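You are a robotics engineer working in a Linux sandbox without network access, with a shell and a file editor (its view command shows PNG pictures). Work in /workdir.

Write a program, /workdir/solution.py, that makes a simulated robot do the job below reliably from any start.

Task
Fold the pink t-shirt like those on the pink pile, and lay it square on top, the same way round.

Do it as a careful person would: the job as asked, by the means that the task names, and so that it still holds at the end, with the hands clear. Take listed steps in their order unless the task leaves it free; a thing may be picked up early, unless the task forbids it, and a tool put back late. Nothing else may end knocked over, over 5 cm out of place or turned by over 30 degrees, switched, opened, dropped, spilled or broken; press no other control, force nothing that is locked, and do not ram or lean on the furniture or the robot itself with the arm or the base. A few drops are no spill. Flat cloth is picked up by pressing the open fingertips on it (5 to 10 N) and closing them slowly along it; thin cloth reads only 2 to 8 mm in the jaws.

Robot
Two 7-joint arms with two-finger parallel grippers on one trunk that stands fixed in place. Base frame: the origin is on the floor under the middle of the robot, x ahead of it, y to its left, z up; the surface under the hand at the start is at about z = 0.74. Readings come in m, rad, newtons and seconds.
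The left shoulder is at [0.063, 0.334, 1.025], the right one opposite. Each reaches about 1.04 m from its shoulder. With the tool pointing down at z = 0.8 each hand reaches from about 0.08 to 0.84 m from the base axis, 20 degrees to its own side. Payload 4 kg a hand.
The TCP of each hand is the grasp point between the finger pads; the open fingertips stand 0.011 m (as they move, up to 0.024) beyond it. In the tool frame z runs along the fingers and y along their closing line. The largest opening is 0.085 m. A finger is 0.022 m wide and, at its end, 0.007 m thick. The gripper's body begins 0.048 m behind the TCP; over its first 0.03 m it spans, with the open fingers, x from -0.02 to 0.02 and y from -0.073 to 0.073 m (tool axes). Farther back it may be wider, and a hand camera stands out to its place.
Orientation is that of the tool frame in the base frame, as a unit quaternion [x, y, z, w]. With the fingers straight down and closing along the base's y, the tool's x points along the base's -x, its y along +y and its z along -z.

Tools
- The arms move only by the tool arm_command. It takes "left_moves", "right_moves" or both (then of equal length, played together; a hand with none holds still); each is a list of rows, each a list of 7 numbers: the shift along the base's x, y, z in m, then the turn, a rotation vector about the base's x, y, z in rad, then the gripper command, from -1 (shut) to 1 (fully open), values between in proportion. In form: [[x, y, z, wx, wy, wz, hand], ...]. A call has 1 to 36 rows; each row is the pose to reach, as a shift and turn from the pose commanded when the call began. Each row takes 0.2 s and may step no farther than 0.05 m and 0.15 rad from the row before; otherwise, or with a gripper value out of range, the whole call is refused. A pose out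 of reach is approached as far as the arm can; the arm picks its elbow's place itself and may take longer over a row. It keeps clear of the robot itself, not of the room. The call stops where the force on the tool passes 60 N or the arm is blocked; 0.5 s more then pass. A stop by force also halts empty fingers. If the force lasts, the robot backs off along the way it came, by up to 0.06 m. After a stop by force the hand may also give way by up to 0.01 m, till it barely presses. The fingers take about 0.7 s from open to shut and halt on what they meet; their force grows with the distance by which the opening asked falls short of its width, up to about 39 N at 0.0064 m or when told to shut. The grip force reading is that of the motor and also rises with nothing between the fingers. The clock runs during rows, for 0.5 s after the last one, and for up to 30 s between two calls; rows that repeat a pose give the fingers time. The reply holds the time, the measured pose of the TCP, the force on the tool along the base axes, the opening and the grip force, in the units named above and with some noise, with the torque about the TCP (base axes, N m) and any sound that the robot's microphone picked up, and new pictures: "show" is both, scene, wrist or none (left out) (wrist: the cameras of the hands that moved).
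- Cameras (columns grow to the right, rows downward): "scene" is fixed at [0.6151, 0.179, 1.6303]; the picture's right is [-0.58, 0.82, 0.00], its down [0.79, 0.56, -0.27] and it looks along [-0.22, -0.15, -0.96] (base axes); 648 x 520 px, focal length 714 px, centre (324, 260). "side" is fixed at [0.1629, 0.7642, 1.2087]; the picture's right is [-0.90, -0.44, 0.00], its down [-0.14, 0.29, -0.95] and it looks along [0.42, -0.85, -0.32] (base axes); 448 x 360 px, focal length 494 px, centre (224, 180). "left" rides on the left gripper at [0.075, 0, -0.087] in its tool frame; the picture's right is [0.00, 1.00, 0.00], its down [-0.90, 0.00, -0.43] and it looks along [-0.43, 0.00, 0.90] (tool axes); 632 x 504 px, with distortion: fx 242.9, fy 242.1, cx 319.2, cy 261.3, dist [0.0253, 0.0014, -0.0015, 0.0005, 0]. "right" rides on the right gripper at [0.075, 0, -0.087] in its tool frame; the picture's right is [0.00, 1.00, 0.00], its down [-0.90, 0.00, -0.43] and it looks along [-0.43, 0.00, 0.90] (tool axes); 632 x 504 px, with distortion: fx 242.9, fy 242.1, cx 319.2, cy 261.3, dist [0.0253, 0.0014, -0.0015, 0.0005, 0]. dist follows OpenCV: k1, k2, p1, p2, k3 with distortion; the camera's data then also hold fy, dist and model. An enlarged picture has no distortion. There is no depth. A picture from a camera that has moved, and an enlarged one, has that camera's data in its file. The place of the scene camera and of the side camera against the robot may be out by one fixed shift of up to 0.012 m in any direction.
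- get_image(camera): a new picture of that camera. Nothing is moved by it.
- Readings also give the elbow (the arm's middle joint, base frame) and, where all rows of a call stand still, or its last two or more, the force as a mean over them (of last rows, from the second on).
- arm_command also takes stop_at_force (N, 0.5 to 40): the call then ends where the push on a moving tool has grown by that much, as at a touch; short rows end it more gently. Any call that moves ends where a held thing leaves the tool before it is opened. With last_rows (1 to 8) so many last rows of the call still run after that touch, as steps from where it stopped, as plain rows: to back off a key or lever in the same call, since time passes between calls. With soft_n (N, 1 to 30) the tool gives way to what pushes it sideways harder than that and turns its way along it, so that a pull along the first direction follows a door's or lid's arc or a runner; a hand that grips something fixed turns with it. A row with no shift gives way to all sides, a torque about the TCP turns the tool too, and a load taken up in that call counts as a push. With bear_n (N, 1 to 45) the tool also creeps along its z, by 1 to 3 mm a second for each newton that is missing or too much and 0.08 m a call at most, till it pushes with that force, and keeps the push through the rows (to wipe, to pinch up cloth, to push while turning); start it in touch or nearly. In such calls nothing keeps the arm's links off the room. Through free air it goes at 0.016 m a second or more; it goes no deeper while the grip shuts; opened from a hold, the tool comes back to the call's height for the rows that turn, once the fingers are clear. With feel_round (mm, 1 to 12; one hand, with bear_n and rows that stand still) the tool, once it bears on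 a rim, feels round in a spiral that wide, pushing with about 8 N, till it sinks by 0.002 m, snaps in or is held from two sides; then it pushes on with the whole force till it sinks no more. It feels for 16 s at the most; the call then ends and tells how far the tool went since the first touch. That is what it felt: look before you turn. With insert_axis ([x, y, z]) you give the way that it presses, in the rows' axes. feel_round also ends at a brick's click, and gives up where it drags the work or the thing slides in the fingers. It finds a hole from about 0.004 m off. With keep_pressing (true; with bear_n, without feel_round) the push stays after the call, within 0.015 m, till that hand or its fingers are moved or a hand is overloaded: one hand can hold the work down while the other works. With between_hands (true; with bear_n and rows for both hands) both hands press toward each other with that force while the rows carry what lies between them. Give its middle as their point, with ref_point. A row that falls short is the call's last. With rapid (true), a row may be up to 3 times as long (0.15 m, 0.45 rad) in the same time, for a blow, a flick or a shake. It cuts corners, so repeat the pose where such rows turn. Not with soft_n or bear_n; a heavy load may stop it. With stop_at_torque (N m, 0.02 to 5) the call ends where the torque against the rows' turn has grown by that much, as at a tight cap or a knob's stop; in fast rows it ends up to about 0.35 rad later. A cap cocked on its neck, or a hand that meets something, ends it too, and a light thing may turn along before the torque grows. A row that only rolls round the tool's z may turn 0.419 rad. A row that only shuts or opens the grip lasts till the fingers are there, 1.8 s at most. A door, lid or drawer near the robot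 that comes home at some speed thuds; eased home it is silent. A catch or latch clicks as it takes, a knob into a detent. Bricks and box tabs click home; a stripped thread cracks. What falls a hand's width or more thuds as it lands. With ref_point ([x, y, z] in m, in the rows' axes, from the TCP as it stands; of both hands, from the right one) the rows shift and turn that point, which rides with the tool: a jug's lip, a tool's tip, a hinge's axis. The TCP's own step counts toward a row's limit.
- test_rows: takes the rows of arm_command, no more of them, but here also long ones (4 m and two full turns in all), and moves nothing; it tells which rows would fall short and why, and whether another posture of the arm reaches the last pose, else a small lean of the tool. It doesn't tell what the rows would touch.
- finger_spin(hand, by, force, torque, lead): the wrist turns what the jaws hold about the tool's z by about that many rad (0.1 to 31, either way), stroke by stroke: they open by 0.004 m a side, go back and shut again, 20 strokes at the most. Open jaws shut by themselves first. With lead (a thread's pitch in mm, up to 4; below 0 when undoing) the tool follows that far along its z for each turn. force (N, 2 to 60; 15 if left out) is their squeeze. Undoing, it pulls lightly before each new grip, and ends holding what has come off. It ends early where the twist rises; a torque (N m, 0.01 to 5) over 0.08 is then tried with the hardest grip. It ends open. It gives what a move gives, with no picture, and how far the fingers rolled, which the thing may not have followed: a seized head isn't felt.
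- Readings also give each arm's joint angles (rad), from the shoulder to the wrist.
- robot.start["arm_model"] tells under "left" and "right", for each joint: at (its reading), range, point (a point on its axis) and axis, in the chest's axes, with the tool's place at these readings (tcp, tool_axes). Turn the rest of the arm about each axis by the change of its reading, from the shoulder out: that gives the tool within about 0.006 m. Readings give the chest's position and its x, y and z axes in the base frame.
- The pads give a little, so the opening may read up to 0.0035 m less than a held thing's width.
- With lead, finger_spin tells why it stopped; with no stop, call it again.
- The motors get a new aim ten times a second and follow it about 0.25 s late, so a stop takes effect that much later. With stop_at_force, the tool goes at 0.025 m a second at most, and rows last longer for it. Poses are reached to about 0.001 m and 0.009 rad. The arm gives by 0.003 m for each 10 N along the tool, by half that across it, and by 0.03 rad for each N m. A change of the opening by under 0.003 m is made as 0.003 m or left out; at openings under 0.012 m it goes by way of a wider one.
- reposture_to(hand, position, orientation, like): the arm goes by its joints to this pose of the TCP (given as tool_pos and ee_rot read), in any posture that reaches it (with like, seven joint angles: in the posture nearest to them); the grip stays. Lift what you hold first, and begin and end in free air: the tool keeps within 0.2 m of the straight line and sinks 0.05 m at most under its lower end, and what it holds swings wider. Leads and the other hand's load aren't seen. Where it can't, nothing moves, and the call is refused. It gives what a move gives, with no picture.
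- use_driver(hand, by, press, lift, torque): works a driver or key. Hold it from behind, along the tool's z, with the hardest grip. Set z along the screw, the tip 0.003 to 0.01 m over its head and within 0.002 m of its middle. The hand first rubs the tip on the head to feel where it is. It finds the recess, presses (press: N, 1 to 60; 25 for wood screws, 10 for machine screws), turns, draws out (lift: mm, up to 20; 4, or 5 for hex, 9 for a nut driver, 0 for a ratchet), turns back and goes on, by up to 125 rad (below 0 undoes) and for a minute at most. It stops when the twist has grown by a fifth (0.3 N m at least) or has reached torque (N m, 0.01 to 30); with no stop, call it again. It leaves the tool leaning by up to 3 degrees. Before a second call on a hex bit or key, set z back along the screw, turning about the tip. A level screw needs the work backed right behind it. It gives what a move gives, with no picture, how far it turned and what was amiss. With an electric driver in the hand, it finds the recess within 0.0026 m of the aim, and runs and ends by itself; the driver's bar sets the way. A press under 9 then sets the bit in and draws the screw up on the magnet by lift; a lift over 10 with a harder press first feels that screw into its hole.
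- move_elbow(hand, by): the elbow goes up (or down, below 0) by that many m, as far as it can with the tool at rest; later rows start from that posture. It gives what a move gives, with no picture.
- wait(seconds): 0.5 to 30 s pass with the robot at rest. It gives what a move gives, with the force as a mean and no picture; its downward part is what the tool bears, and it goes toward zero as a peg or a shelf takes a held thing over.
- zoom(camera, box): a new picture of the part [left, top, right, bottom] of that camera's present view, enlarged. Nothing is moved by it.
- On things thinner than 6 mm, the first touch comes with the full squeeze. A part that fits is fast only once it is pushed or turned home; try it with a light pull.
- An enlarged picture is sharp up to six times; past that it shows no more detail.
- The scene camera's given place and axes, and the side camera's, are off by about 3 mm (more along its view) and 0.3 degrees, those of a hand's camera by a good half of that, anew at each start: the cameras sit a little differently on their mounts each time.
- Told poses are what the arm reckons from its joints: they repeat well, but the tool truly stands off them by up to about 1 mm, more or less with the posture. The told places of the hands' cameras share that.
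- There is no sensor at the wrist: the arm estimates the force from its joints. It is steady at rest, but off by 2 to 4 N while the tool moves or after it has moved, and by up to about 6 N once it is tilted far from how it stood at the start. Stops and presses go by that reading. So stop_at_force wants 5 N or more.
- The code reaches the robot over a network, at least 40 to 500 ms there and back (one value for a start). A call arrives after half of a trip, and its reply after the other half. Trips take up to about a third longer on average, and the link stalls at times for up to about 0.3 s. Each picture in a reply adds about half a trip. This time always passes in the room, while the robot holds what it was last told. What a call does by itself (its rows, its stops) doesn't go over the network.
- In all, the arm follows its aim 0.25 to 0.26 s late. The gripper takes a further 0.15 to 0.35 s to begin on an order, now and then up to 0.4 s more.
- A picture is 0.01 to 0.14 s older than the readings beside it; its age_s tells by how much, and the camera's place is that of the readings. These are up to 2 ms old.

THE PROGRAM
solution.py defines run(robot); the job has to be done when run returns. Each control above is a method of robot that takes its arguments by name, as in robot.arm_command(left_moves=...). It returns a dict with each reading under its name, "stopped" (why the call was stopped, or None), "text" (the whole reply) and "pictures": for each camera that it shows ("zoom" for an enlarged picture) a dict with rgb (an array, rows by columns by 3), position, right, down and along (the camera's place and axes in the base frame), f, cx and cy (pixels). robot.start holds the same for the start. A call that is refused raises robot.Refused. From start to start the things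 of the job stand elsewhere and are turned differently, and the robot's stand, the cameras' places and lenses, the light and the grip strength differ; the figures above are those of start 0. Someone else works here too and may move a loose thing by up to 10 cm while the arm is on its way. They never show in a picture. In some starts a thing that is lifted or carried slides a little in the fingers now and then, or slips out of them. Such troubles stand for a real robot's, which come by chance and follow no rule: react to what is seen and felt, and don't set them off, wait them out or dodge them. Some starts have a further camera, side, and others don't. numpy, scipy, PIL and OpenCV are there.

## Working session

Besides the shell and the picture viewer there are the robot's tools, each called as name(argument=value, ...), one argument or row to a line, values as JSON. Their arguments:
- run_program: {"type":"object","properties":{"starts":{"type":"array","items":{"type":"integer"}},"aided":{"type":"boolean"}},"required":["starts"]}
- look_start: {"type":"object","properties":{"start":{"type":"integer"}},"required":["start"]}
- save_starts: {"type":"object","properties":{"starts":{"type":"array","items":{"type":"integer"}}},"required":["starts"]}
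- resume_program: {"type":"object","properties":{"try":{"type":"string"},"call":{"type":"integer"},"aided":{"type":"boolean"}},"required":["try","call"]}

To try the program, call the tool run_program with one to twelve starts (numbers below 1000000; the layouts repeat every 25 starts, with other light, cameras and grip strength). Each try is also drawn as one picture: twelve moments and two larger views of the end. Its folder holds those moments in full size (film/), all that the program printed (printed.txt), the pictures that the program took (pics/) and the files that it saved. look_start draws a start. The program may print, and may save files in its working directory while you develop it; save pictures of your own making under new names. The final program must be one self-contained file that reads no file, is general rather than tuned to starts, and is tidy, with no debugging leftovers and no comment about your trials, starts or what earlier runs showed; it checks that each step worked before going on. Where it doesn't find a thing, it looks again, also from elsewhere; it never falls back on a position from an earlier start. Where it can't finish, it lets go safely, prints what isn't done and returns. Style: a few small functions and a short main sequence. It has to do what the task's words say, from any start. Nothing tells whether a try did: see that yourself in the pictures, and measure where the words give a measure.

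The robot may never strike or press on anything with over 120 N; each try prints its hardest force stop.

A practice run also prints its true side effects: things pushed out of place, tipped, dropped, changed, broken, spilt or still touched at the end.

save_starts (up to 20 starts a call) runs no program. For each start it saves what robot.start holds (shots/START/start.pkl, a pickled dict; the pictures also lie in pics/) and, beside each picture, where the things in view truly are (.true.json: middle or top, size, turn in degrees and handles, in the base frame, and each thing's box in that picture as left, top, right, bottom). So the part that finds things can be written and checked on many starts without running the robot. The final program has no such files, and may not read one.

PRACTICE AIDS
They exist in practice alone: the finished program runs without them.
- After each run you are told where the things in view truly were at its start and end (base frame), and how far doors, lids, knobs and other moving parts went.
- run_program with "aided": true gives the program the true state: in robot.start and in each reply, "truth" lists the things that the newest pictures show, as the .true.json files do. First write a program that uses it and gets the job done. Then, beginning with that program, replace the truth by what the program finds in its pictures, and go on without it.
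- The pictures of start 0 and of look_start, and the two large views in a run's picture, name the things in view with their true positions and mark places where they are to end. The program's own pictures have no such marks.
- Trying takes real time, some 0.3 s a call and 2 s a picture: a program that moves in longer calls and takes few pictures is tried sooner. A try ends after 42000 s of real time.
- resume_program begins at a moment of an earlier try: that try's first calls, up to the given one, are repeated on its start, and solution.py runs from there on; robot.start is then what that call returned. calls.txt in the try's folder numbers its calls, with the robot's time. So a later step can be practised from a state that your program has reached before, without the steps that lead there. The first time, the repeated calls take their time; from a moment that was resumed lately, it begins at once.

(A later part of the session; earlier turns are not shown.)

```bash
cd /workdir && cat dev/p_task.py | head -420
```

```text
# ---------------------------------------------------------------- the job

OUTLINE, SHOULDERS, HEM = both_halves(PATTERN), both_halves(PATTERN[:8]), PATTERN[9] * [(1, 1), (-1, 1)]
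LENGTH = -PATTERN[-1, 1]
CREASE = {1: (0.087, 0.083), -1: (0.088, 0.077)}  # of each side, from the middle: at the shoulder and at the hem
TRAIL = 1.7     # the heading along which the hanging t-shirt is trailed
PULL = 0.12     # how far it is drawn back by its hem


def views_of(target, height=0.36):
    """A view pose for each hand, on its own side of the target and with its camera toward the other."""
    for apart in np.arange(0.18, 0.5, 0.04):
        poses = {hand: view_pose(hand, target + (0, SIDE[hand] * apart), height, -SIDE[hand] * np.pi / 2)
                 for hand in HANDS}
        if gaps_between(*(arm_shape(hand, pose)[1] for hand, pose in poses.items()))[0, 0] > 0.06:
            break
    return poses


def nearer_hand(point):
    return min(HANDS, key=lambda hand: distance(hand, point))


def share(one, other):
    """Which hands take two points with the least stretch."""
    return min(EITHER_WAY, key=lambda hands: distance(hands[0], one) ** 4 + distance(hands[1], other) ** 4)


def strain(hand, point, easy=0.68):
    far = distance(hand, point)
    return 10 * (np.maximum(0, far - easy) ** 2 + np.maximum(0, 0.36 - far) ** 2)


def folding_cost(room, middles, frame):
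    """For the flat t-shirt at each of these places: want of room, and strain at the points that it is folded by."""
    edge, cost = np.vstack([spaced(OUTLINE, 0.04)[0], (0, -LENGTH / 2)]), 0
    for weight, margin, laid in ((30, 0.035, edge), (10, 0.005, edge + (0, PULL))):
        cost += weight * np.maximum(0, margin - lookup(room, middles[:, None] + placed(frame, laid)).min(axis=1))
    pairs = [[(0.25 * side, -0.16), (0.16 * side, -0.455)] for side in (-1, 1)]
    pairs += [[(-0.085, -0.03), (0.085, -0.03)], [(-0.15, -0.46), (0.15, -0.46)]]
    for one, other in placed(frame, pairs):
        cost += np.min([strain(a, middles + one) + strain(b, middles + other) for a, b in EITHER_WAY], axis=0)
    return cost


def folded_outline(sides):
    """The t-shirt's outline with these of its sides folded in."""
    halves = {side: PATTERN for side in (-1, 1)}
    for side in sides:
        shoulder, hem = np.add(CREASE[side], 0.003)
        crease = [(shoulder, np.interp(shoulder, *PATTERN[:7].T)), (hem, -LENGTH)]
        halves[side] = np.vstack([PATTERN[:4], crease, PATTERN[-1]])
    return np.vstack([halves[-1][::-1] * (-1, 1), halves[1]])


def folding_arc(grips, creases, way, arc, land, pitch, sweep=0.0):
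    """Way points that take two grips over their creases, and their cost; sweep is how far they have yet to move in."""
    ways, cost = [], 0
    for part, height in ((0.15, 0.6), (0.5, 1), (0.8, 0.7), (1, 0)):
        options = {}
        for hand, crease in creases.items():
            grip = grips[hand]
            free = (crease - grip[:2]) @ way - sweep
            z = TABLE + land + height * max(0, min(arc, 0.8 * free) - land)
            lean = grip[4:6] - way * (pitch + grip[4:6] @ way) * part
            options[hand] = hold_options(hand, [*(grip[:2] + (sweep + 2 * free) * part * way), z], grip[3], lean)
        poses, more = cheapest(options)
        ways, cost = ways + [poses], cost + more / 4
    return ways, cost


def swung(packet, turn, nearer, part=1.0):
    """The frame of the folded t-shirt after a part of a swing about its side, in which it is also drawn nearer."""
    pivot = placed(packet, (-0.1 * np.sign(turn), 0))
    middle = pivot + turned(packet[:2] - pivot, turn * part) + nearer * min(1, 2 * part) * heading(packet[2])
    return np.array([*middle, packet[2] + turn * part])


class Job:
    """The arms, and what was last seen of the table, the pile (x, y, heading, top) and the t-shirt."""

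    def __init__(self, robot):
        self.arms = Arms(robot)
        self.pile = self.home = self.motif = self.table = self.view = self.shirt = self.next_end = None
        self.on_pile = False

    # Looking

    def look_down(self, hand, target, height):
        """One hand's picture of a target, with the other hand out of the way."""
        self.arms.go({hand: view_pose(hand, target, height), OTHER[hand]: rest_pose(OTHER[hand])})
        return self.arms.picture(hand)

    def survey(self, shift):
        """Find the table, the pile and the t-shirt."""
        pictures = []
        for x, y, height in ((0.5, 0.3, 0.48), (0.78, 0.35, 0.45)):
            pictures += self.arms.pictures({h: view_pose(h, np.array([x, y * SIDE[h] + shift]), height) for h in HANDS})
        if self.pile is None:
            self.table = find_table(pictures)
            self.measure_pile(pictures)
        self.make_out(pictures)
        self.piece_together([self.look_down('left', cells_of(self.shirt).mean(axis=0), 0.4)])

    def measure_pile(self, pictures):
        """Take the pile's height, frame and print from a close look and a picture from aside."""
        rough = find_folded(View(pictures, TABLE + 0.03))
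        close, patch = self.look_down(nearer_hand(rough), rough[:2], 0.3), footprint(rough)
        aside = max(pictures, key=lambda p: from_above(p, TABLE)[1][patch].min()
                    * min(0.25, np.linalg.norm((p['position'] - close['position'])[:2])))
        top = height_of_print([close, aside], rough)
        view = View([close], top)
        self.pile = np.array([*find_folded(view), top])
        self.motif = within(self.pile, cells_of(view.printed & footprint(self.pile)))
        self.motif[:, 0] -= self.motif[:, 0].mean()
        keep('pile', close, top, self.pile)
        log('pile', self.pile, 'table', cells_of(self.table).min(axis=0), cells_of(self.table).max(axis=0))

    def find_pile(self):
        """Look at the pile anew, if need be from elsewhere."""
        for shift, height in (((0, 0), 0.3), ((0.05, -0.05), 0.4), ((-0.05, 0.05), 0.4)):
            view = View([self.look_down(nearer_hand(self.pile), self.pile[:2] + shift, height)], self.pile[3])
            view.cloth &= footprint(self.pile, 0.12)
            with contextlib.suppress(Setback):
                self.pile[:3] = find_folded(view)
                log('pile', self.pile)
                return
        raise Setback('the pile is not in sight')

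    def make_out(self, pictures, z=TABLE + 0.005):
        """Tell the t-shirt from the pile, which is looked for again if the pictures show table in its place."""
        top = View(pictures, self.pile[3])
        if area(footprint(self.pile, -0.015) & top.seen & ~top.cloth) > 0.002:
            with contextlib.suppress(Setback):
                self.find_pile()
        self.view = View(pictures, z, self.pile)
        self.shirt = largest(self.view.cloth & (depth_in(self.table) > -0.08))
        if area(self.shirt) < 0.003:
            raise Setback('the t-shirt is not in sight')

    def piece_together(self, pictures, z=TABLE + 0.005):
        """Make out the t-shirt, with more pictures from elsewhere while part of it is out of sight."""
        for _ in range(3):
            self.make_out(pictures, z)
            cut = self.shirt & ndimage.binary_dilation(~self.view.seen, iterations=2) & ~footprint(self.pile, 0.08)
            if not cut.any():
                return
            pictures = pictures + self.arms.pictures(views_of(cells_of(largest(cut)).mean(axis=0)))

    def look(self, target, height=0.36, z=TABLE + 0.005):
        self.piece_together(self.arms.pictures(views_of(target, height)), z)

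    def room(self):
        """For each cell, the distance to the table's edge or to the pile."""
        return depth_in(self.table & ~footprint(self.pile, 0.02))

    def middle_of_work(self):
        """The free place on the table that is most convenient for both hands."""
        spots = np.array([(x, y) for x in np.arange(0.5, 0.7, 0.02) for y in np.arange(-0.4, 0.45, 0.02)])
        cramped = np.maximum(0, 0.25 - lookup(self.room(), spots))
        cramped += np.maximum(0, -lookup(depth_in(self.table), spots + (0, 0.4)))
        return spots[np.argmin(10 * cramped + np.linalg.norm(spots - (0.55, 0.05), axis=1))]

    # Spreading

    def hang_and_lay(self, ends, way, turn, hanging, drag, clear):
        """Lift the cloth till it hangs, turn it, and draw it down along a heading till the hands are at their ends."""
        now = np.mean([self.arms.pose[hand][:3] for hand in HANDS], axis=0)
        final = np.mean(list(ends.values()), axis=0)
        begin, top = final - heading(way) * (hanging + drag), TABLE + hanging + 0.03

        def at(middle, z, part=1.0):
            return self.arms.holding({hand: [*(middle + turned(end - final, turn * (part - 1))), z]
                                      for hand, end in ends.items()}, turn * part)

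        lift = TABLE + hanging + clear - now[2]
        rising = [at(now[:2] + (begin - now[:2]) * part ** 2, now[2] + lift * min(1, 1.4 * part), part)
                  for part in (0.3, 0.65, 1)]
        laying = [at(begin + (final - begin) * part, TABLE + (top - TABLE) * height + 0.012)
                  for part, height in ((0.25, 0.76), (0.6, 0.36), (0.9, 0.04), (1, 0))]
        self.arms.carry(*rising, speed=0.35, pause=5)
        self.arms.carry(*laying)
        self.arms.release()

    def trail(self, middle, turn):
        """Hang the t-shirt from the left hand, trail it over the table, and take its lowest point with the right."""
        arms, way, begin = self.arms, heading(TRAIL), middle + (0.05, -0.15)
        arms.carry({'left': shifted(arms.pose['left'], 0.1 * UP)},
                   arms.holding({'left': [*begin, TABLE + 0.55]}, turn), speed=0.4)
        arms.carry({**arms.holding({'left': [*(begin + 0.58 * way), TABLE + 0.13]}),
                    'right': view_pose('right', begin + 0.15 * way, 0.4)})
        strip = largest(View([arms.picture('right')], pile=self.pile).cloth)
        if area(strip) < 0.003:
            raise Setback('the end of the hanging t-shirt is not in sight')
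        tip, out = end_toward(strip, begin - 10 * way)
        log('far end', tip, out)
        options = pinch_options('right', tip - 0.02 * heading(out), out)
        arms.pinch({'right': choose({'left': [(0, arms.pose['left'])], 'right': options})['right']}, -heading(out))

    def lay_across(self, middle):
        """Draw the cloth out between both hands, short of taut, and lay it down toward the robot."""
        arms = self.arms
        line = (arms.pose['left'] - arms.pose['right'])[:3]
        gap = min(np.linalg.norm(line), 0.47)
        points = {h: [middle[0] + 0.1, middle[1] + SIDE[h] * gap / 2, TABLE + 0.3] for h in HANDS}
        arms.carry(raised(arms.pose, 0.06), arms.holding(points, wrap(np.pi / 2 - angle(line))), speed=0.35)
        if gap < 0.46:
            taut = not arms.move({h: shifted(arms.pose[h], (0, SIDE[h] * (0.47 - gap) / 2, 0)) for h in HANDS},
                                 speed=0.05, stop_at_force=6)
            gap = np.linalg.norm((arms.pose['left'] - arms.pose['right'])[:3]) - 0.03 * taut
        log('gap', gap)
        near, room = max(0.38, cells_of(self.table)[:, 0].min() + 0.06), self.room()
        track = np.array([(near + x, side * gap / 2) for x in (0, 0.1, 0.2, 0.3) for side in (-1, 1)])
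        y = min(middle[1] + np.arange(-0.2, 0.3, 0.01),
                key=lambda y: 10 * max(0, 0.04 - lookup(room, track + (0, y)).min()) + abs(y - middle[1]))
        ends = {hand: np.array([near, y + SIDE[hand] * gap / 2]) for hand in HANDS}
        self.hang_and_lay(ends, np.pi, 0, hanging=0.3, drag=0.08, clear=0.06)
        self.next_end = np.array([near - 0.06, y - gap / 2 - 0.06])

    def end_of_shirt(self, spot):
        """Where to take the end that points to a spot, or else the likeliest sleeve, and that end's heading."""
        free = self.shirt & (self.room() > 0.02)
        free = free if area(free) > 0.002 else self.shirt
        tip, way = sleeve_like(free) if spot is None else end_toward(free, spot)
        return tip - 0.016 * heading(way), way

    def shake_out(self, spot):
        """Lay the t-shirt down by one of its ends and the end farthest from that, which is always a corner."""
        arms, middle = self.arms, self.middle_of_work()
        tip, way = self.end_of_shirt(spot)
        if distance('left', tip) > 0.88:
            log('fetch', tip, way)
            self.fetch(tip, way)
            self.look(middle)
            tip, way = self.end_of_shirt(self.next_end)
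        turn = np.clip(wrap(TRAIL + 1.05 - way), -1, 1)
        log('middle', middle, 'tip', tip, way, turn)
        arms.go({'right': rest_pose('right')})
        arms.pinch(choose({'left': pinch_options('left', tip, way + np.pi / 2, then=turn)}), -heading(way))
        self.trail(middle, turn)
        self.lay_across(middle)
        self.look(middle)

    def plan_flat(self, points, spots, hanging):
        """The frame in which to lay the t-shirt, with room and all in reach, and the hands for its two points."""
        room, plans = self.room(), []
        middles = np.array([(x, y) for x in np.arange(0.42, 0.73, 0.01) for y in np.arange(-0.4, 0.45, 0.02)])
        for way in np.radians(np.arange(-30, 31, 10)):
            frame = np.array([*(heading(way) * LENGTH / 2), way])
            ends = placed(frame, spots + (0, PULL))
            for hands in EITHER_WAY:
                cost = folding_cost(room, middles, frame)
                for one, other in (ends, points):
                    cost += 2 * max(0, abs(wrap(angle(one - other) - SIDE[hands[0]] * np.pi / 2)) - 1.2)
                for hand, point, end in zip(hands, points, ends):
                    begins = middles + end - heading(way) * (hanging + 0.05)
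                    cost += strain(hand, point) + strain(hand, middles + end) + strain(hand, begins, 0.8)
                    cost += 5 * np.maximum(0, 0.36 - begins[:, 0]) + 20 * np.maximum(0, distance(hand, begins) - 0.97)
                plans.append((cost.min(), frame + (*middles[np.argmin(cost)], 0), hands))
        log('plan', *least(plans))
        return least(plans)[1:]

    def hang_by_shoulders(self, frame):
        """Hang the t-shirt by its shoulders and lay it on its front, a little beyond the frame that is returned."""
        grip = PATTERN[5] - (0.005, -0.003)
        outward = [direction(frame, (side * 0.5, 0.87)) for side in (-1, 1)]
        points = [edge_near(self.shirt, placed(frame, grip * (side, 1)), out) - 0.008 * out
                  for side, out in zip((-1, 1), outward)]
        spots = (grip - (0.016, 0.005)) * np.array([(-1, 1), (1, 1)])
        hanging = LENGTH + spots[0, 1] - 0.02
        flat, hands = self.plan_flat(points, spots, hanging)
        ends, points = dict(zip(hands, placed(flat, spots + (0, PULL)))), dict(zip(hands, points))
        turn = np.subtract(*(wrap(angle(at['left'] - at['right']) - np.pi / 2) for at in (ends, points)))
        log('shoulder hang', spots[0], 'turn', turn)
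        grips = choose({h: pinch_options(h, points[h], angle(out), then=turn) for h, out in zip(hands, outward)})
        self.arms.pinch(grips, -heading(frame[2]))
        self.hang_and_lay(ends, flat[2], turn, hanging, drag=0.05, clear=0.085)
        self.look(placed(flat, (0, PULL - LENGTH / 2)))
        return flat

    def pull_hem(self, flat):
        """Drag the t-shirt by its hem into its frame, which unrolls what is tucked under at the collar."""
        arms, along, outward = self.arms, heading(flat[2]), [direction(flat, (side, -1)) for side in (1, -1)]
        points = np.array([farthest(self.shirt, corner, out, 0.14) - 0.024 * out
                           for corner, out in zip(placed(flat, HEM + (0, PULL)), outward)])
        log('hem', within(flat, points))
        if np.linalg.norm(points[0] - points[1]) < 0.24:
            return
        pull = max(0.04, (points.mean(axis=0) - placed(flat, (0, 0.025 - LENGTH))) @ along)
        points = dict(zip(share(*points), points))
        arms.pinch(choose({h: pinch_options(h, point, flat[2]) for h, point in points.items()}), along)
        arms.carry(*(arms.holding({h: [*(point - by * along), TABLE + z] for h, point in points.items()})
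                     for by, z in ((0.02, 0.02), (pull - 0.015, 0.02), (pull, 0.012))), speed=0.12)
        arms.release()
        self.look(placed(flat, (0, -LENGTH / 2)))

    def spread(self):
        """Hang and lay the t-shirt, each time by the best ends that show, till it lies flat on its front.

        Shaken out from its left sleeve, it comes to lie on its front with the shoulders showing.
        """
        for count in range(10):
            frame, error = fit_outline(self.shirt, SHOULDERS)
            whole, front = fit_outline(self.shirt, OUTLINE, 0.02, frame)[0], shows_front(self.view, frame)
            cover = area(self.shirt) / area(polygon(placed(whole, OUTLINE)))
            log('state', frame, error, area(self.shirt), matches(self.shirt, whole, HEM), front)
            if error > (0.009 if cover > 0.9 else 0.0075) or cover < 0.45:
                self.shake_out(self.next_end)
            elif front or count == 0:
                self.shake_out(placed(frame, (0.4 if front else -0.4, -0.17)))
            elif error > 0.0075 or cover < 0.95 or matches(self.shirt, whole, HEM) < 0.6 or abs(whole[2]) > 0.8:
                self.next_end = None
                self.pull_hem(self.hang_by_shoulders(frame))
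            else:
                return whole
        raise Setback('the t-shirt would not lie flat')

    # Folding

    def fold(self, points, creases, way, **shape):
        """Take two points of an edge over their creases, which are square to the fold's direction."""
        plans = []
        for hands in EITHER_WAY:
            grips, cost = cheapest({h: pinch_options(h, point, angle(way), askew=3) for h, point in zip(hands, points)})
            over = dict(zip(hands, creases))
            plans.append((cost + folding_arc(grips, over, way, sweep=PINCH / 2, **shape)[1], grips, over))
        _, grips, over = least(plans)
        self.arms.pinch(grips, way, sweep=True)
        self.arms.carry(*folding_arc(self.arms.pose, over, way, **shape)[0], speed=0.15)
        self.arms.release()

    def fold_side(self, frame, side):
        """Fold a side with its sleeve on to the back, by the cuff and the hem's corner."""
        out, along = direction(frame, (side, 0)), heading(frame[2])
        cuff = farthest(self.shirt, placed(frame, (side * 0.25, -0.16)), out, 0.13)
        sleeve = edge_near(self.shirt, cuff - 0.025 * along, out)
        hem = edge_near(self.shirt, placed(frame, (side * 0.125, -LENGTH)), -along)
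        corner, flank = (edge_near(self.shirt, hem + 0.04 * out + up * along, out) for up in (0.025, 0.07))
        log('side', side, within(frame, [cuff, sleeve, hem, corner, flank]))
        creases = placed(frame, (side * CREASE[side][0], 0)), flank - (HEM[0, 0] - CREASE[side][1]) * out
        self.fold([sleeve - 0.005 * out, corner - 0.003 * out], creases, -out, arc=0.11, land=0.018, pitch=0.9)

    def fold_sides(self, frame):
        """Fold both sides in; returns the frame in which the t-shirt then lies."""
        for folded in ((1,), (1, -1)):
            self.fold_side(frame, folded[-1])
            self.look(placed(frame, (0, -LENGTH / 2)))
            frame, error = fit_outline(self.shirt, folded_outline(folded), 0.02, frame)
            log('frame', frame, error, *box_around(self.shirt, frame[2]))
            if error > 0.012:
                raise Setback('a side of the t-shirt did not fold in')
        return frame

    def fold_half(self, frame):
        """Fold the hem up to the collar; returns the packet that this makes."""
        along = heading(frame[2])
        flanks = [edge_near(self.shirt, placed(frame, (side * hem, 0.04 - LENGTH)), direction(frame, (side, 0)))
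                  for side, (_, hem) in CREASE.items()]
        middle = np.mean(flanks, axis=0) - 0.04 * along
        points = [edge_near(self.shirt, middle + 0.062 * direction(frame, (side, 0)), -along) + 0.008 * along
                  for side in (-1, 1)]
        self.fold(points, placed(frame, [(0, 0.016 - LENGTH / 2)] * 2), along, arc=0.15, land=0.028, pitch=0.5)
        return self.find_packet(placed(frame, (0, -LENGTH / 4)), frame[2] + np.pi)

    def find_packet(self, near, way):
        """The frame of the folded t-shirt, headed for its fold, and the two spots in it to take it by there."""
        self.look(near, 0.33, TABLE + 0.015)
        packet, size = box_around(self.shirt, way)
        log('packet', packet, size, area(self.shirt) / size.prod())
        if np.abs(size - FOLDED - (0, 0.01)).max() > 0.04:
            raise Setback('the folded t-shirt is not of the size of those on the pile')
        across, along = within(packet, cells_of(self.shirt)).T
        end = across[along > size[1] / 2 - 0.04]
        return packet, np.array([(at, along[np.abs(across - at) < 0.025].max() - 0.008)
                                 for at in (end.min() + 0.013, end.max() - 0.013)])

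    # Stacking

    def plan_stack(self, packet, spots):
        """The grips on the fold by which to hang the packet, the turn that it then needs, and their cost."""
        turn = wrap(self.pile[2] - packet[2])
        grips, cost = cheapest({
            h: pinch_options(h, point, packet[2], then=turn + azimuth(h, point) - azimuth(h, self.pile), askew=3)
            for h, point in zip(HANDS, placed(packet, spots))})
        return grips, turn, cost

    def way_to_pile(self, grips, packet, turn, stages):
        """For each stage and pitch, poses and their cost.

        The packet is lifted at stage -1, hangs at 0, is behind the pile at 1 and lies on it at 2.
        """
        spots = {hand: within(packet, grip[:2]) * (1, 0) for hand, grip in grips.items()}
        level, hanging = self.pile[3] + 0.03, FOLDED[1] - 0.01
        fold = np.mean([grip[:2] for grip in grips.values()], axis=0)
        begin, end = (placed(self.pile, (0, 0.017 - FOLDED[1] / 2 + along)) for along in (hanging + 0.025, 0))
        track = np.c_[fold, fold - 0.08 * heading(packet[2]), begin, end]
        heights = TABLE + 0.08, *(level + hanging * np.array([0.91, 1, 1, 0.74, 0.35, 0.06, 0]))
        for stage, pitch in stages:
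            frame = np.array([*(np.interp(stage, (-1, 0, 1, 2), axis) for axis in track),
                              packet[2] + turn * np.clip(stage, 0, 1)])
            z = np.interp(stage, (-1, 0, 0.25, 1, 1.25, 1.6, 1.9, 2), heights)
            toe = np.interp(stage, (-1, 0, 1.25, 1.9), (0.125, 0.25, 0.25, 0))
            points = {hand: np.array([*placed(frame, spot), z]) for hand, spot in spots.items()}
            yield untwisted(grips, points, frame[2] - packet[2], heading(frame[2]), pitch, toe)

    def plan_swing(self, packet, spots):
        """The turn, the draw and the grips of the swing after which the packet is easiest to stack."""
        room, plans, hands = self.room(), [], HANDS[::-1]
        for turn in (-1.9, -1.6, -1.3, 1.3, 1.6, 1.9):
            grips, gripping = cheapest({h: pinch_options(h, point, packet[2], then=turn, askew=3)
                                        for h, point in zip(hands, placed(packet, spots))})
            for nearer in (0, 0.06, 0.12):
                end = swung(packet, turn, nearer)
                cramped = 30 * max(0, 0.03 - lookup(room, placed(end, rectangle(FOLDED))).min())
                _, reaching = cheapest({h: hold_options(h, [*point, TABLE + 0.02], grips[h][3] + turn)
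                                        for h, point in zip(hands, placed(end, spots))})
                later, rest, stacking = self.plan_stack(end, spots)
                stacking += sum(cost for _, cost in self.way_to_pile(later, end, rest, ((0, 0), (1, 0), (2, 0.3))))
                plans.append((gripping + nearer + cramped + reaching + stacking, turn, nearer, grips))
```

```bash
cd /workdir && sed -n 420,620p dev/p_task.py
```

```text
                plans.append((gripping + nearer + cramped + reaching + stacking, turn, nearer, grips))
        log('swing', *least(plans)[1:3], np.round([plan[0] for plan in plans], 1))
        return least(plans)[1:]

    def swing_round(self, packet, spots):
        """Drag the packet by its fold through the first part of the turn that it needs; returns it as it then lies."""
        arms = self.arms
        turn, nearer, grips = self.plan_swing(packet, spots)
        arms.pinch(grips, -heading(packet[2]), sweep=True)
        held = {hand: within(packet, arms.pose[hand][:2]) for hand in HANDS}

        def at(part, z):
            frame = swung(packet, turn, nearer, part)
            return arms.holding({h: [*placed(frame, held[h]), TABLE + z] for h in HANDS}, turn * part)

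        arms.carry(*map(at, (0.08, 0.25, 0.5, 0.75, 0.92, 1), (0.025, 0.03, 0.03, 0.03, 0.025, 0.015)), speed=0.15)
        arms.release()
        return self.find_packet(swung(packet, turn, nearer)[:2], packet[2] + turn)

    def stack(self, packet, spots):
        """Hang the packet by its fold and lay it on the pile, hem down."""
        arms = self.arms
        self.find_pile()
        grips, turn, _ = self.plan_stack(packet, spots)
        arms.pinch(grips, -heading(packet[2]), sweep=True, thickness=0.0038)
        grips = dict(arms.pose)
        log('stack', turn)
        log('grip', *[arms.reply[h + '_grip_width'] for h in HANDS], *[arms.pose[h][3:6] for h in HANDS])

        def carry(*stages, **options):
            ways = [poses for poses, _ in self.way_to_pile(grips, packet, turn, stages)]
            arms.carry(*ways, **options)
            return not arms.short_of(ways[-1], 0.01)

        carry((-1, 0), *((stage, 0.5 * stage) for stage in (0, 0.25, 0.5, 0.75, 1)), speed=0.2, pause=2)
        arms.lift_elbows(HANDS)
        self.on_pile = True
        if not carry(*((stage, 0.4) for stage in (1.25, 1.6, 1.9, 2)), speed=0.15):
            arms.lift_elbows(HANDS)
            carry((2, 0), speed=0.15)
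        arms.release()

    def top_of_pile(self):
        """The cells of the pile with what lies on it, and those of the print."""
        picture = self.look_down(nearer_hand(self.pile), self.pile[:2], 0.33)
        view = View([picture], self.pile[3] + 0.02)
        keep('top', picture, self.pile[3] + 0.02, self.pile)
        cloth = largest(view.cloth & footprint(self.pile, 0.1))
        if area(cloth) < 0.03:
            raise Setback('the pile is not in sight')
        return cloth, view.printed & cloth

    def tuck_in(self, spot):
        """Scoop up cloth that hangs over a side of the pile and push it in with the shut fingers."""
        def at(across, z):
            point = placed(self.pile, (np.sign(spot[0]) * across, min(spot[1], 0.09)))
            return choose({'right': hold_options('right', [*point, self.pile[3] + z], self.pile[2])})

        log('tuck', spot)
        outside = abs(spot[0]) + 0.027
        self.arms.go({'left': rest_pose('left'), **at(outside, 0.09)})
        self.arms.move(at(outside, -0.004), at(0.12, -0.004), at(0.117, 0.012), at(0.093, 0.012), at(0.127, 0.014),
                       at(0.137, 0.09), speed=0.08)

    def square_up(self):
        """See that the t-shirt lies within the pile's edges with its collar in the middle; tuck in what sticks out."""
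        for tucks_left in (2, 1, 0):
            cloth, printed = self.top_of_pile()
            if printed.sum() < len(self.motif) / 2:
                raise Setback('the front of the t-shirt does not show on the pile')
            collar = within(self.pile, placed(fit_print(printed, self.motif, self.pile[2]), (0, FOLDED[1] / 2)))
            edge = within(self.pile, contour(cloth))
            spot, beyond = bulge(edge)
            log('check', edge.min(axis=0), edge.max(axis=0), collar, area(cloth), spot, beyond)
            if abs(collar[0]) > 0.022:
                raise Setback('the collar is not in the middle')
            if beyond < 0.01 or not tucks_left:
                break
            self.tuck_in(spot)
        if beyond > 0.015 or np.any(np.ptp(edge, axis=0) > FOLDED + 0.025) or np.any(np.abs(edge) > FOLDED / 2 + 0.025):
            raise Setback('the t-shirt sticks out over the pile')

    # Sliding a pile that only one hand reaches

    def push_pile(self, by):
        """Slide the pile by a shift that runs roughly across it, with the spread fingers of the right hand."""
        arms, way, length = self.arms, unit(by), np.linalg.norm(by)
        side = np.sign(within(self.pile, self.pile[:2] - by)[0])
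        inward = direction(self.pile, (-side, 0))

        def at(travel, z=TABLE + 0.004):
            point = self.pile[:2] + way * (travel - (FOLDED[0] / 2 + 0.005) / (way @ inward))
            return choose({'right': push_options('right', [*point, z], inward, 0.35 if side < 0 else 0.1)})

        log('push', by)
        arms.go({'left': rest_pose('left'), **at(-0.04, TABLE + 0.14)})
        if not arms.move(at(-0.04)) or not arms.move(at(length / 2), at(length), at(length - 0.035), speed=0.1):
            raise Setback('the pile would not slide')
        arms.move(at(length - 0.045, TABLE + 0.14))
        self.pile[:2] += by

    def pushable(self, goal, most):
        """The direction from the pile to a goal, kept within an angle of straight across it."""
        way = angle(goal - self.pile[:2])
        askew = wrap(way - self.pile[2] - np.pi / 2, np.pi)
        return heading(way - askew + np.clip(askew, -most, most))

    def bring_pile(self):
        """Slide the pile into the left hand's reach, if it is not."""
        way, corner = self.pushable((0.52, -0.3), 0.28), placed(self.pile, (-0.08, 0.15))
        if distance('left', corner) > 1:
            by = next((by for by in np.arange(0, 0.4, 0.01) if distance('left', corner + by * way) < 0.96), 0.4)
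            self.find_pile()
            self.home = self.pile[:2].copy() if self.home is None else self.home
            self.push_pile(by * way)
            self.find_pile()

    def return_pile(self):
        """Slide the pile back to where it stood."""
        for _ in range(0 if self.home is None else 3):
            way = self.pushable(self.home, 0.38)
            by = (self.home - self.pile[:2]) @ way
            if by < 0.015:
                break
            self.push_pile(by * way)
            frame = fit_outline(self.top_of_pile()[0], rectangle(FOLDED), 0.02)[0]
            self.pile[:3] = *frame[:2], self.pile[2] + wrap(frame[2] - self.pile[2], np.pi / 2)
            log('returned', self.pile[:2] - self.home)
        self.home = None

    # Recovering

    def put_down(self):
        """Trail whatever the hands hold on to the free part of the table, and take them clear."""
        arms = self.arms
        full = [hand for hand in HANDS if arms.holds(hand)]
        for hand in HANDS:
            if hand not in full:
                arms.release([hand])
                with contextlib.suppress(Setback):
                    arms.go({hand: rest_pose(hand)})
        if full:
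            now, middle = np.mean([arms.pose[hand][:2] for hand in full], axis=0), self.middle_of_work()
            arms.move(*(arms.holding({hand: [*(arms.pose[hand][:2] + spot - now), TABLE + z] for hand in full})
                        for spot, z in ((now, 0.4), (middle + (0.08, -0.1), 0.4), (middle + (-0.05, 0.15), 0.04))))
            self.on_pile, self.next_end = False, arms.pose[full[0]][:2] + (-0.04, 0.08)
            arms.release(full)

    def fetch(self, point, way, z=TABLE):
        """Take the t-shirt by any point to the free part of the table."""
        hand = nearer_hand(point)
        self.arms.go({OTHER[hand]: rest_pose(OTHER[hand])})
        self.arms.pinch(choose({hand: pinch_options(hand, point, way + np.pi / 2, z)}), -heading(way))
        self.put_down()

    def clear_pile(self):
        """Take a badly laid t-shirt off the pile."""
        if self.on_pile:
            self.on_pile = False
            with contextlib.suppress(Setback):
                self.fetch(placed(self.pile, (-0.07, 0.07)), self.pile[2] + 0.8, self.pile[3] + 0.015)


def attempt(job, shift):
    job.clear_pile()
    job.return_pile()
    job.survey(shift)
    frame = job.spread()
    frame = job.fold_sides(frame)
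    packet, spots = job.fold_half(frame)
    job.bring_pile()
    packet, spots = job.swing_round(packet, spots)
    job.stack(packet, spots)
    job.square_up()
    next_variant()


def trouble_in(robot, step, *arguments):
    """Runs a step; returns what went wrong in it, if anything."""
    try:
        return step(*arguments)
    except (Setback, robot.Refused) as setback:
        print('Setback:', setback)
        log('setback', setback)
        return setback


def run(robot):
    job = Job(robot)
    for shift in (0, 0.1, -0.1, 0, 0.05):
        trouble = trouble_in(robot, attempt, job, shift)
        trouble_in(robot, job.put_down)
        if not trouble or job.arms.reply['clock'] > 1300:
            break
    if job.home is not None:
        trouble = trouble_in(robot, job.return_pile) or trouble
        trouble_in(robot, job.put_down)
    print(f'Not done: {trouble}.' if trouble else 'The t-shirt lies folded on the pile.')
```

```bash
cd /workdir && cat dev/p_motion.py
```

```text
# ---------------------------------------------------------------- moving
# A pose is x, y, z of the shut fingertips, the heading of the hand's camera, the lean of the fingers toward
# x and y, and the opening.

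TIP = 0.0245    # from the TCP to the shut fingertips
CHEST = 0.132   # the least x at which a wrist clears the trunk
ELBOW = 13      # the elbow's place among the balls of an arm's shape
ELBOW_UP = [-0.68, 0.4, 0.0, 1.25, 0.0, 1.5, 0.0]


def leaning(by):
    """The rotation that swings fingers from straight down toward a level direction, by its length."""
    return Rotation.from_rotvec(np.asarray(by) @ [[0, -1, 0], [1, 0, 0]])


def rotation(pose):
    return leaning(pose[..., 4:6]) * Rotation.from_rotvec(pose[..., 3:4] * UP) * Rotation.from_quat([1, 0, 0, 0])


def poses_of(tip, turns, near_yaw, opening):
    """The poses that have these rotations, with their headings as near as can be to a given one."""
    z = np.atleast_2d(turns.apply(UP))
    lean = (heading(angle(z.T)) * np.arccos(np.clip(-z[:, 2], -1, 1))).T
    yaw = near_yaw + wrap(angle((leaning(-lean) * turns).apply([1, 0, 0]).T) - near_yaw)
    return np.c_[np.tile(tip, (len(z), 1)), yaw, lean, np.full(len(z), opening)]


def tcp(pose):
    return pose[:3] - TIP * rotation(pose).apply(UP)


def shifted(pose, by=(0, 0, 0), opening=None):
    return np.array([*(pose[:3] + by), *pose[3:6], pose[6] if opening is None else opening])


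def raised(poses, by):
    return {hand: shifted(pose, by * UP) for hand, pose in poses.items()}


def azimuth(hand, point):
    return angle(np.asarray(point[:2]) - SHOULDER[hand][:2])


def distance(hand, point):
    return np.linalg.norm(np.asarray(point)[..., :2] - SHOULDER[hand][:2], axis=-1)


def arm_shape(hand, poses):
    """For each pose, the reach that is left (below zero if out of reach) and balls that enclose the arm, elbow up."""
    poses = np.atleast_2d(poses)
    x, y, z = np.moveaxis(rotation(poses).as_matrix(), 2, 0)
    tip, shoulder = poses[:, :3], SHOULDER[hand]
    wrist = tip - (TIP + WRIST_TO_TCP) * z
    span = np.linalg.norm(wrist - shoulder, axis=1)
    rise = np.arcsin((wrist - shoulder)[:, 2] / span) + np.arccos(
        np.clip((UPPER_ARM ** 2 + span ** 2 - FOREARM ** 2) / (2 * UPPER_ARM * span), -1, 1))
    elbow = shoulder + UPPER_ARM * np.c_[(heading(angle((wrist - shoulder).T)) * np.cos(rise)).T, np.sin(rise)]
    bend = np.arccos(np.clip(np.sum((wrist - elbow) * z, axis=1) / FOREARM, -1, 1))
    balls = [(tip - 0.03 * z, 0.02 + poses[:, 6] / 2), (tip - 0.11 * z + 0.075 * x, 0.035),
             (tip - 0.2 * z + 0.05 * x, 0.045)]
    balls += [(tip - 0.09 * z + side * y, 0.035) for side in (-0.035, 0.035)]
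    balls += [(tip - back * z, 0.05) for back in (0.15, 0.21, 0.27)]
    balls += [(p, 0.052) for p in (*np.linspace(wrist, elbow, 6), *np.linspace(elbow, shoulder, 6)[1:4])]
    balls += [(np.broadcast_to(shoulder, tip.shape), 0.09)]
    slack = np.min([0.72 - span, span - 0.25, (1.95 - bend) * 0.3, (1.42 - rise) * 0.2, wrist[:, 0] - CHEST], axis=0)
    return slack, np.stack([np.c_[middle, np.broadcast_to(radius, len(poses))] for middle, radius in balls], axis=1)


def gaps_between(left, right):
    """The clearance of each shape of one arm from each shape of the other."""
    left, right = left[:, None, :, None], right[None, :, None, :]
    return np.min(np.linalg.norm(left[..., :3] - right[..., :3], axis=-1) - left[..., 3] - right[..., 3], axis=(2, 3))


def cheapest(options):
    """Of the (cost, pose) options of each hand, the best that are in reach and keep the arms apart, and their cost."""
    short = {}
    for hand, listed in options.items():
        costs, poses = map(np.array, zip(*listed))
        slack, balls = arm_shape(hand, poses)
        costs = costs + 200 * np.maximum(0, 0.008 - slack)
        best = np.argsort(costs)[:80]
        short[hand] = costs[best], poses[best], balls[best]
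    if len(short) == 1:
        return {hand: short[hand][1][0]}, short[hand][0][0]
    left, right = short['left'], short['right']
    total = left[0][:, None] + right[0] + 60 * np.maximum(0, 0.035 - gaps_between(left[2], right[2]))
    i, j = np.unravel_index(np.argmin(total), total.shape)
    return {'left': left[1][i], 'right': right[1][j]}, total[i, j]


def choose(options):
    return cheapest(options)[0]


def pinch_options(hand, point, closing, z=TABLE, opening=PINCH, then=0.0, askew=1.0):
    """Poses with both fingertips on the surface, leaving the wrist room for a turn; askew or leaning ones cost."""
    options = []
    for turn in np.arange(-1.5, 1.51, 0.15):
        for flip in (0, np.pi, -np.pi):
            roll = wrap(closing + np.pi / 2 + turn - azimuth(hand, point), np.pi) + flip
            yaw, most = azimuth(hand, point) + roll, max(abs(roll), abs(roll + then))
            for lean in np.arange(-0.4, 0.95, 0.1) if most < 2.45 else ():
                back = 0.011 * np.cos(lean) * np.clip(lean / 0.3, -1, 1)
                pose = [*(point + back * heading(yaw)), z + 0.011 * abs(np.sin(lean)), yaw, *(lean * heading(yaw))]
                options.append((askew * abs(turn) + 0.6 * abs(lean) + 0.1 * most, np.array([*pose, opening])))
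    return options


def hold_options(hand, point, yaw, lean=(0, 0), opening=0.0):
    """Poses with the fingertips at a point; departing from the lean that is asked for costs."""
    out = heading(azimuth(hand, point))
    yaw = azimuth(hand, point) + np.clip(yaw - azimuth(hand, point), -2.5, 2.5)
    return [(np.hypot(more, aside), np.array([*point, yaw, *(lean + more * out - aside * np.array([0, SIDE[hand]])),
                                              opening]))
            for more in np.arange(-0.6, 1.7, 0.1) for aside in (-0.6, -0.3, 0, 0.2, 0.4)]


def push_options(hand, point, way, easy):
    """Poses with the open fingertips side by side at a point, to push along a direction; other leans cost."""
    yaw = azimuth(hand, point) + wrap(angle(-way) - azimuth(hand, point))
    options = []
    for lean in np.arange(-0.6, 1, 0.05):
        shut = np.add(point, [*(0.013 * np.sin(lean) * way), 0.011 * abs(np.sin(lean)) - 0.013 * np.cos(lean)])
        options.append((abs(lean - easy), np.array([*shut, yaw, *(lean * way), OPEN])))
    return options


def untwisted(grips, points, turn, along, pitch, toe):
    """Poses that carry two grips on an edge to these points, and their cost.

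    For reach, both hands rather pitch farther about the edge than twist the cloth in its plane.
    """
    twists, plans = np.arange(-1.2, 1.21, 0.1), []
    for more in np.arange(-pitch, 1.25 - pitch, 0.1):
        options = {}
        for hand, grip in grips.items():
            sideways = leaning((twists[:, None] + toe * SIDE[hand]) * (along[1], -along[0]))
            turns = leaning((pitch + more) * along) * sideways * Rotation.from_rotvec(turn * UP) * rotation(grip)
            poses = poses_of(points[hand], turns, grip[3] + turn, 0)
            overwound = np.maximum(0, np.abs(poses[:, 3] - azimuth(hand, points[hand])) - 2.5)
            options[hand] = list(zip(2 * np.abs(twists) + 3 * overwound, poses))
        poses, cost = cheapest(options)
        plans.append((poses, cost + 0.4 * abs(more)))
    return min(plans, key=lambda plan: plan[1])


def shutting(pose, wait, inward, sweep):
    """Rows that wait for the press and shut; in a sweep the hand moves in, so that the inner finger stays put."""
    closing = heading(pose[3] + np.pi / 2)
    shift = np.array([*(closing * (closing @ inward) * pose[6] / 2), 0])
    return [pose] * wait + [shifted(pose, part * shift, 0) for part in ((0.1, 0.5, 1, 1) if sweep else (0,))]


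def view_pose(hand, target, height=0.4, yaw=None):
    """A pose from which the hand's camera has the target in the middle of what the fingers leave free."""
    out = heading(azimuth(hand, target))
    yaw = angle(out) if yaw is None else yaw
    return choose({hand: [(abs(lean), np.array([*(target[:2] - out * height * np.tan(lean)), TABLE + height, yaw,
                                                *(lean * out), OPEN])) for lean in np.arange(-0.4, 1, 0.05)]})[hand]


def rest_pose(hand):
    return np.array([0.42, 0.62 * SIDE[hand], 1.08, 0.6 * SIDE[hand], 0, 0, OPEN])


class Arms:
    """Both arms, moved through poses in the base frame."""

    def __init__(self, robot):
        self.robot, self.reply = robot, robot.start
        self.pose = {hand: self.measured(hand, self.reply[hand + '_grip_width']) for hand in HANDS}

    def measured(self, hand, opening):
        turn = Rotation.from_quat(self.reply[hand + '_ee_rot'])
        tip = self.reply[hand + '_tool_pos'] + TIP * turn.apply(UP)
        wrist_roll = sum(self.reply[hand + '_joint angles'][4::2])
        return poses_of(tip, turn, azimuth(hand, tip) - SIDE[hand] * wrist_roll, opening)[0]

    def holds(self, hand):
        return self.pose[hand][6] == 0 and 0.0008 < self.reply[hand + '_grip_width'] < 0.02

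    def holding(self, points, turn=0.0):
        """Poses that hold the cloth at these points, the hands turned by an angle from how they stand."""
        return choose({hand: hold_options(hand, point, self.pose[hand][3] + turn) for hand, point in points.items()})

    def play(self, rows, **options):
        """One call through a pose per row; tells whether it ran to its end."""
        moves = {}
        for hand, poses in rows.items():
            start, back = tcp(self.pose[hand]), rotation(self.pose[hand]).inv()
            moves[hand + '_moves'] = [np.r_[tcp(p) - start, (rotation(p) * back).as_rotvec(),
                                            np.clip(2 * p[6] / OPEN - 1, -1, 1)].tolist() for p in poses]
        self.reply = self.robot.arm_command(**moves, **options)
        for hand, poses in rows.items():
            reached = self.measured(hand, poses[-1][6])
            astray = np.linalg.norm((reached - poses[-1])[:6] * (1, 1, 1, 0.08, 0.08, 0.08)) > 0.006
            self.pose[hand] = reached if astray or self.reply['stopped'] or 'bear_n' in options else poses[-1]
        return not self.reply['stopped']

    def move(self, *ways, speed=0.22, pause=0, **options):
        """Through way points, each a pose for one hand or both, at about that speed."""
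        rapid = speed > 0.23
        last = {hand: self.pose[hand] for way in ways for hand in way}
        rows = {hand: [] for hand in last}
        for way in ways:
            goal = {**last, **way}
            count = max(max(np.linalg.norm((goal[h] - last[h])[:3]) / (0.2 * speed),
                            (abs(goal[h][3] - last[h][3]) + np.linalg.norm((goal[h] - last[h])[4:6]))
                            / (0.25 if rapid else 0.14), 1) for h in last)
            for hand in last:
                rows[hand] += list(np.linspace(last[hand], goal[hand], int(np.ceil(count)) + 1)[1:])
            last = goal
        for hand in last:
            rows[hand] += [last[hand]] * pause
        if rapid:
            options['rapid'] = True
        for first in range(0, len(rows[hand]), 36):
            part = {hand: poses[first:first + 36] for hand, poses in rows.items()}
            if not self.play(part, **options):
                return False
            if any(self.pose[hand] is not poses[-1] for hand, poses in part.items()):
                break
        return True

    def carry(self, *ways, **options):
        """Move with cloth in the fingers, past a way point that falls short, and check that the cloth stays."""
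        holding = [hand for hand in HANDS if self.pose[hand][6] == 0]
        while ways:
            if not self.move(*ways, **options) or not all(map(self.holds, holding)):
                raise Setback('the t-shirt slipped or caught on the way')
            away = [sum(np.linalg.norm((self.pose[hand] - way[hand])[:3]) for hand in way) for way in ways]
            ways = ways[1 + np.argmin(away):]

    def clearance(self, ways):
        """The least gap between the arms on their way through way points."""
        last, gaps = self.pose, []
        for way in ways:
            goal = {**last, **way}
            gaps += list(np.diag(gaps_between(*(arm_shape(h, np.linspace(last[h], goal[h], 10))[1] for h in HANDS))))
            last = goal
        return min(gaps)

    def straighten(self, hand):
        """Take an arm whose joints have run to their ends back to its rest, elbow up."""
        self.move({hand: shifted(self.pose[hand], max(0, TABLE + 0.25 - self.pose[hand][2]) * UP)})
        rest = rest_pose(hand)
        with contextlib.suppress(self.robot.Refused):
            self.reply = self.robot.reposture_to(hand=hand, position=tcp(rest).tolist(),
                                                 orientation=rotation(rest).as_quat().tolist(), like=ELBOW_UP)
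            self.pose[hand] = self.measured(hand, self.pose[hand][6])

    def lift_elbows(self, hands):
        """Bring back elbows that have swung far aside."""
        for hand in hands:
            off = arm_shape(hand, self.pose[hand])[1][0, ELBOW, :3] - self.reply[hand + '_elbow']
            if np.linalg.norm(off) > 0.13 and off[2] > 0.02:
                self.reply = self.robot.move_elbow(hand=hand, by=off[2] + 0.02)

    def short_of(self, poses, by):
        return [hand for hand, pose in poses.items() if np.linalg.norm((self.pose[hand] - pose)[:3]) > by]

    def half_way(self, hand, goal):
        """A pose half way to a goal, and as far ahead as it takes to pass the hand's own shoulder."""
        def slack(middle):
            track = [np.linspace(end, middle, 6)[1:] for end in (self.pose[hand], goal)]
            return min(0.005, arm_shape(hand, np.vstack(track))[0].min())

        return max((shifted((self.pose[hand] + goal) / 2, (ahead, 0, 0)) for ahead in (0, 0.06, 0.12, 0.18)), key=slack)

    def go(self, poses):
        """Take empty hands to poses in free air, one after the other if they would meet."""
        for hand in poses:
            if abs(self.reply[hand + '_joint angles'][4]) > 1.9:
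                self.straighten(hand)
        for attempt in range(3):
            ways = [{hand: self.half_way(hand, pose) for hand, pose in poses.items()}, poses]
            in_turn = [[{h: way[h]} for h in hands if h in poses for way in ways] for hands in EITHER_WAY]
            self.move(*max([ways] + in_turn, key=lambda order: min(0.02, self.clearance(order))), speed=0.5)
            self.lift_elbows(poses)
            astray = self.short_of(poses, 0.02)
            if not astray:
                return
            for hand in astray if attempt == 1 else ():
                self.straighten(hand)
        raise Setback('a hand did not get where it was sent')

    def descend(self, poses):
        """Down to just above poses, and anew if an arm falls short on the way."""
        for _ in range(3):
            if not self.move(raised(poses, 0.03), raised(poses, 0.006)):
                raise Setback('a hand met something on its way down')
            if not self.short_of(poses, 0.02):
                break

    def pinch(self, poses, inward, sweep=False, thickness=0.0):
        """Press the open fingertips on the cloth and close them along it.

        A hand that gets nothing tries again farther in; one that gets less than the thickness, nearer the other hand.
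        """
        middle = np.mean([pose[:2] for pose in poses.values()], axis=0)
        self.go(raised(poses, 0.08))
        for force, wait, enough in ((7, 2, thickness), (9, 5, thickness), (10, 12, thickness), (10, 12, 0)):
            self.descend(poses)
            self.play({hand: shutting(self.pose[hand], wait, inward, sweep) for hand in poses}, bear_n=force)
            empty = [hand for hand in poses if not self.holds(hand)]
            poses = {h: pose for h, pose in poses.items() if h in empty or self.reply[h + '_grip_width'] < enough}
            if not poses:
                return
            log('again', *[(h, self.reply[h + '_grip_width']) for h in poses])
            self.move(raised(poses, 0.01), pause=2)
            self.move(raised(poses, 0.03))
            for hand, pose in poses.items():
                step = 0.012 * inward if hand in empty else 0.003 * inward + 0.005 * unit(middle - pose[:2])
                poses[hand] = shifted(pose, (*step, 0))
        raise Setback('the fingers closed on nothing')

    def release(self, hands=HANDS):
        """Open the fingers and draw them out along their length."""
        opened = {hand: shifted(self.pose[hand], opening=0.035) for hand in hands}
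        self.move(opened)
        clear = {hand: shifted(pose, 0.04 * (UP - rotation(pose).apply(UP))) for hand, pose in opened.items()}
        self.move(choose({h: hold_options(h, pose[:3], pose[3], pose[4:6], pose[6]) for h, pose in clear.items()}))

    def picture(self, hand):
        return self.robot.get_image(camera=hand)['pictures'][hand]

    def pictures(self, poses):
        self.go(poses)
        return [self.picture(hand) for hand in poses]
```

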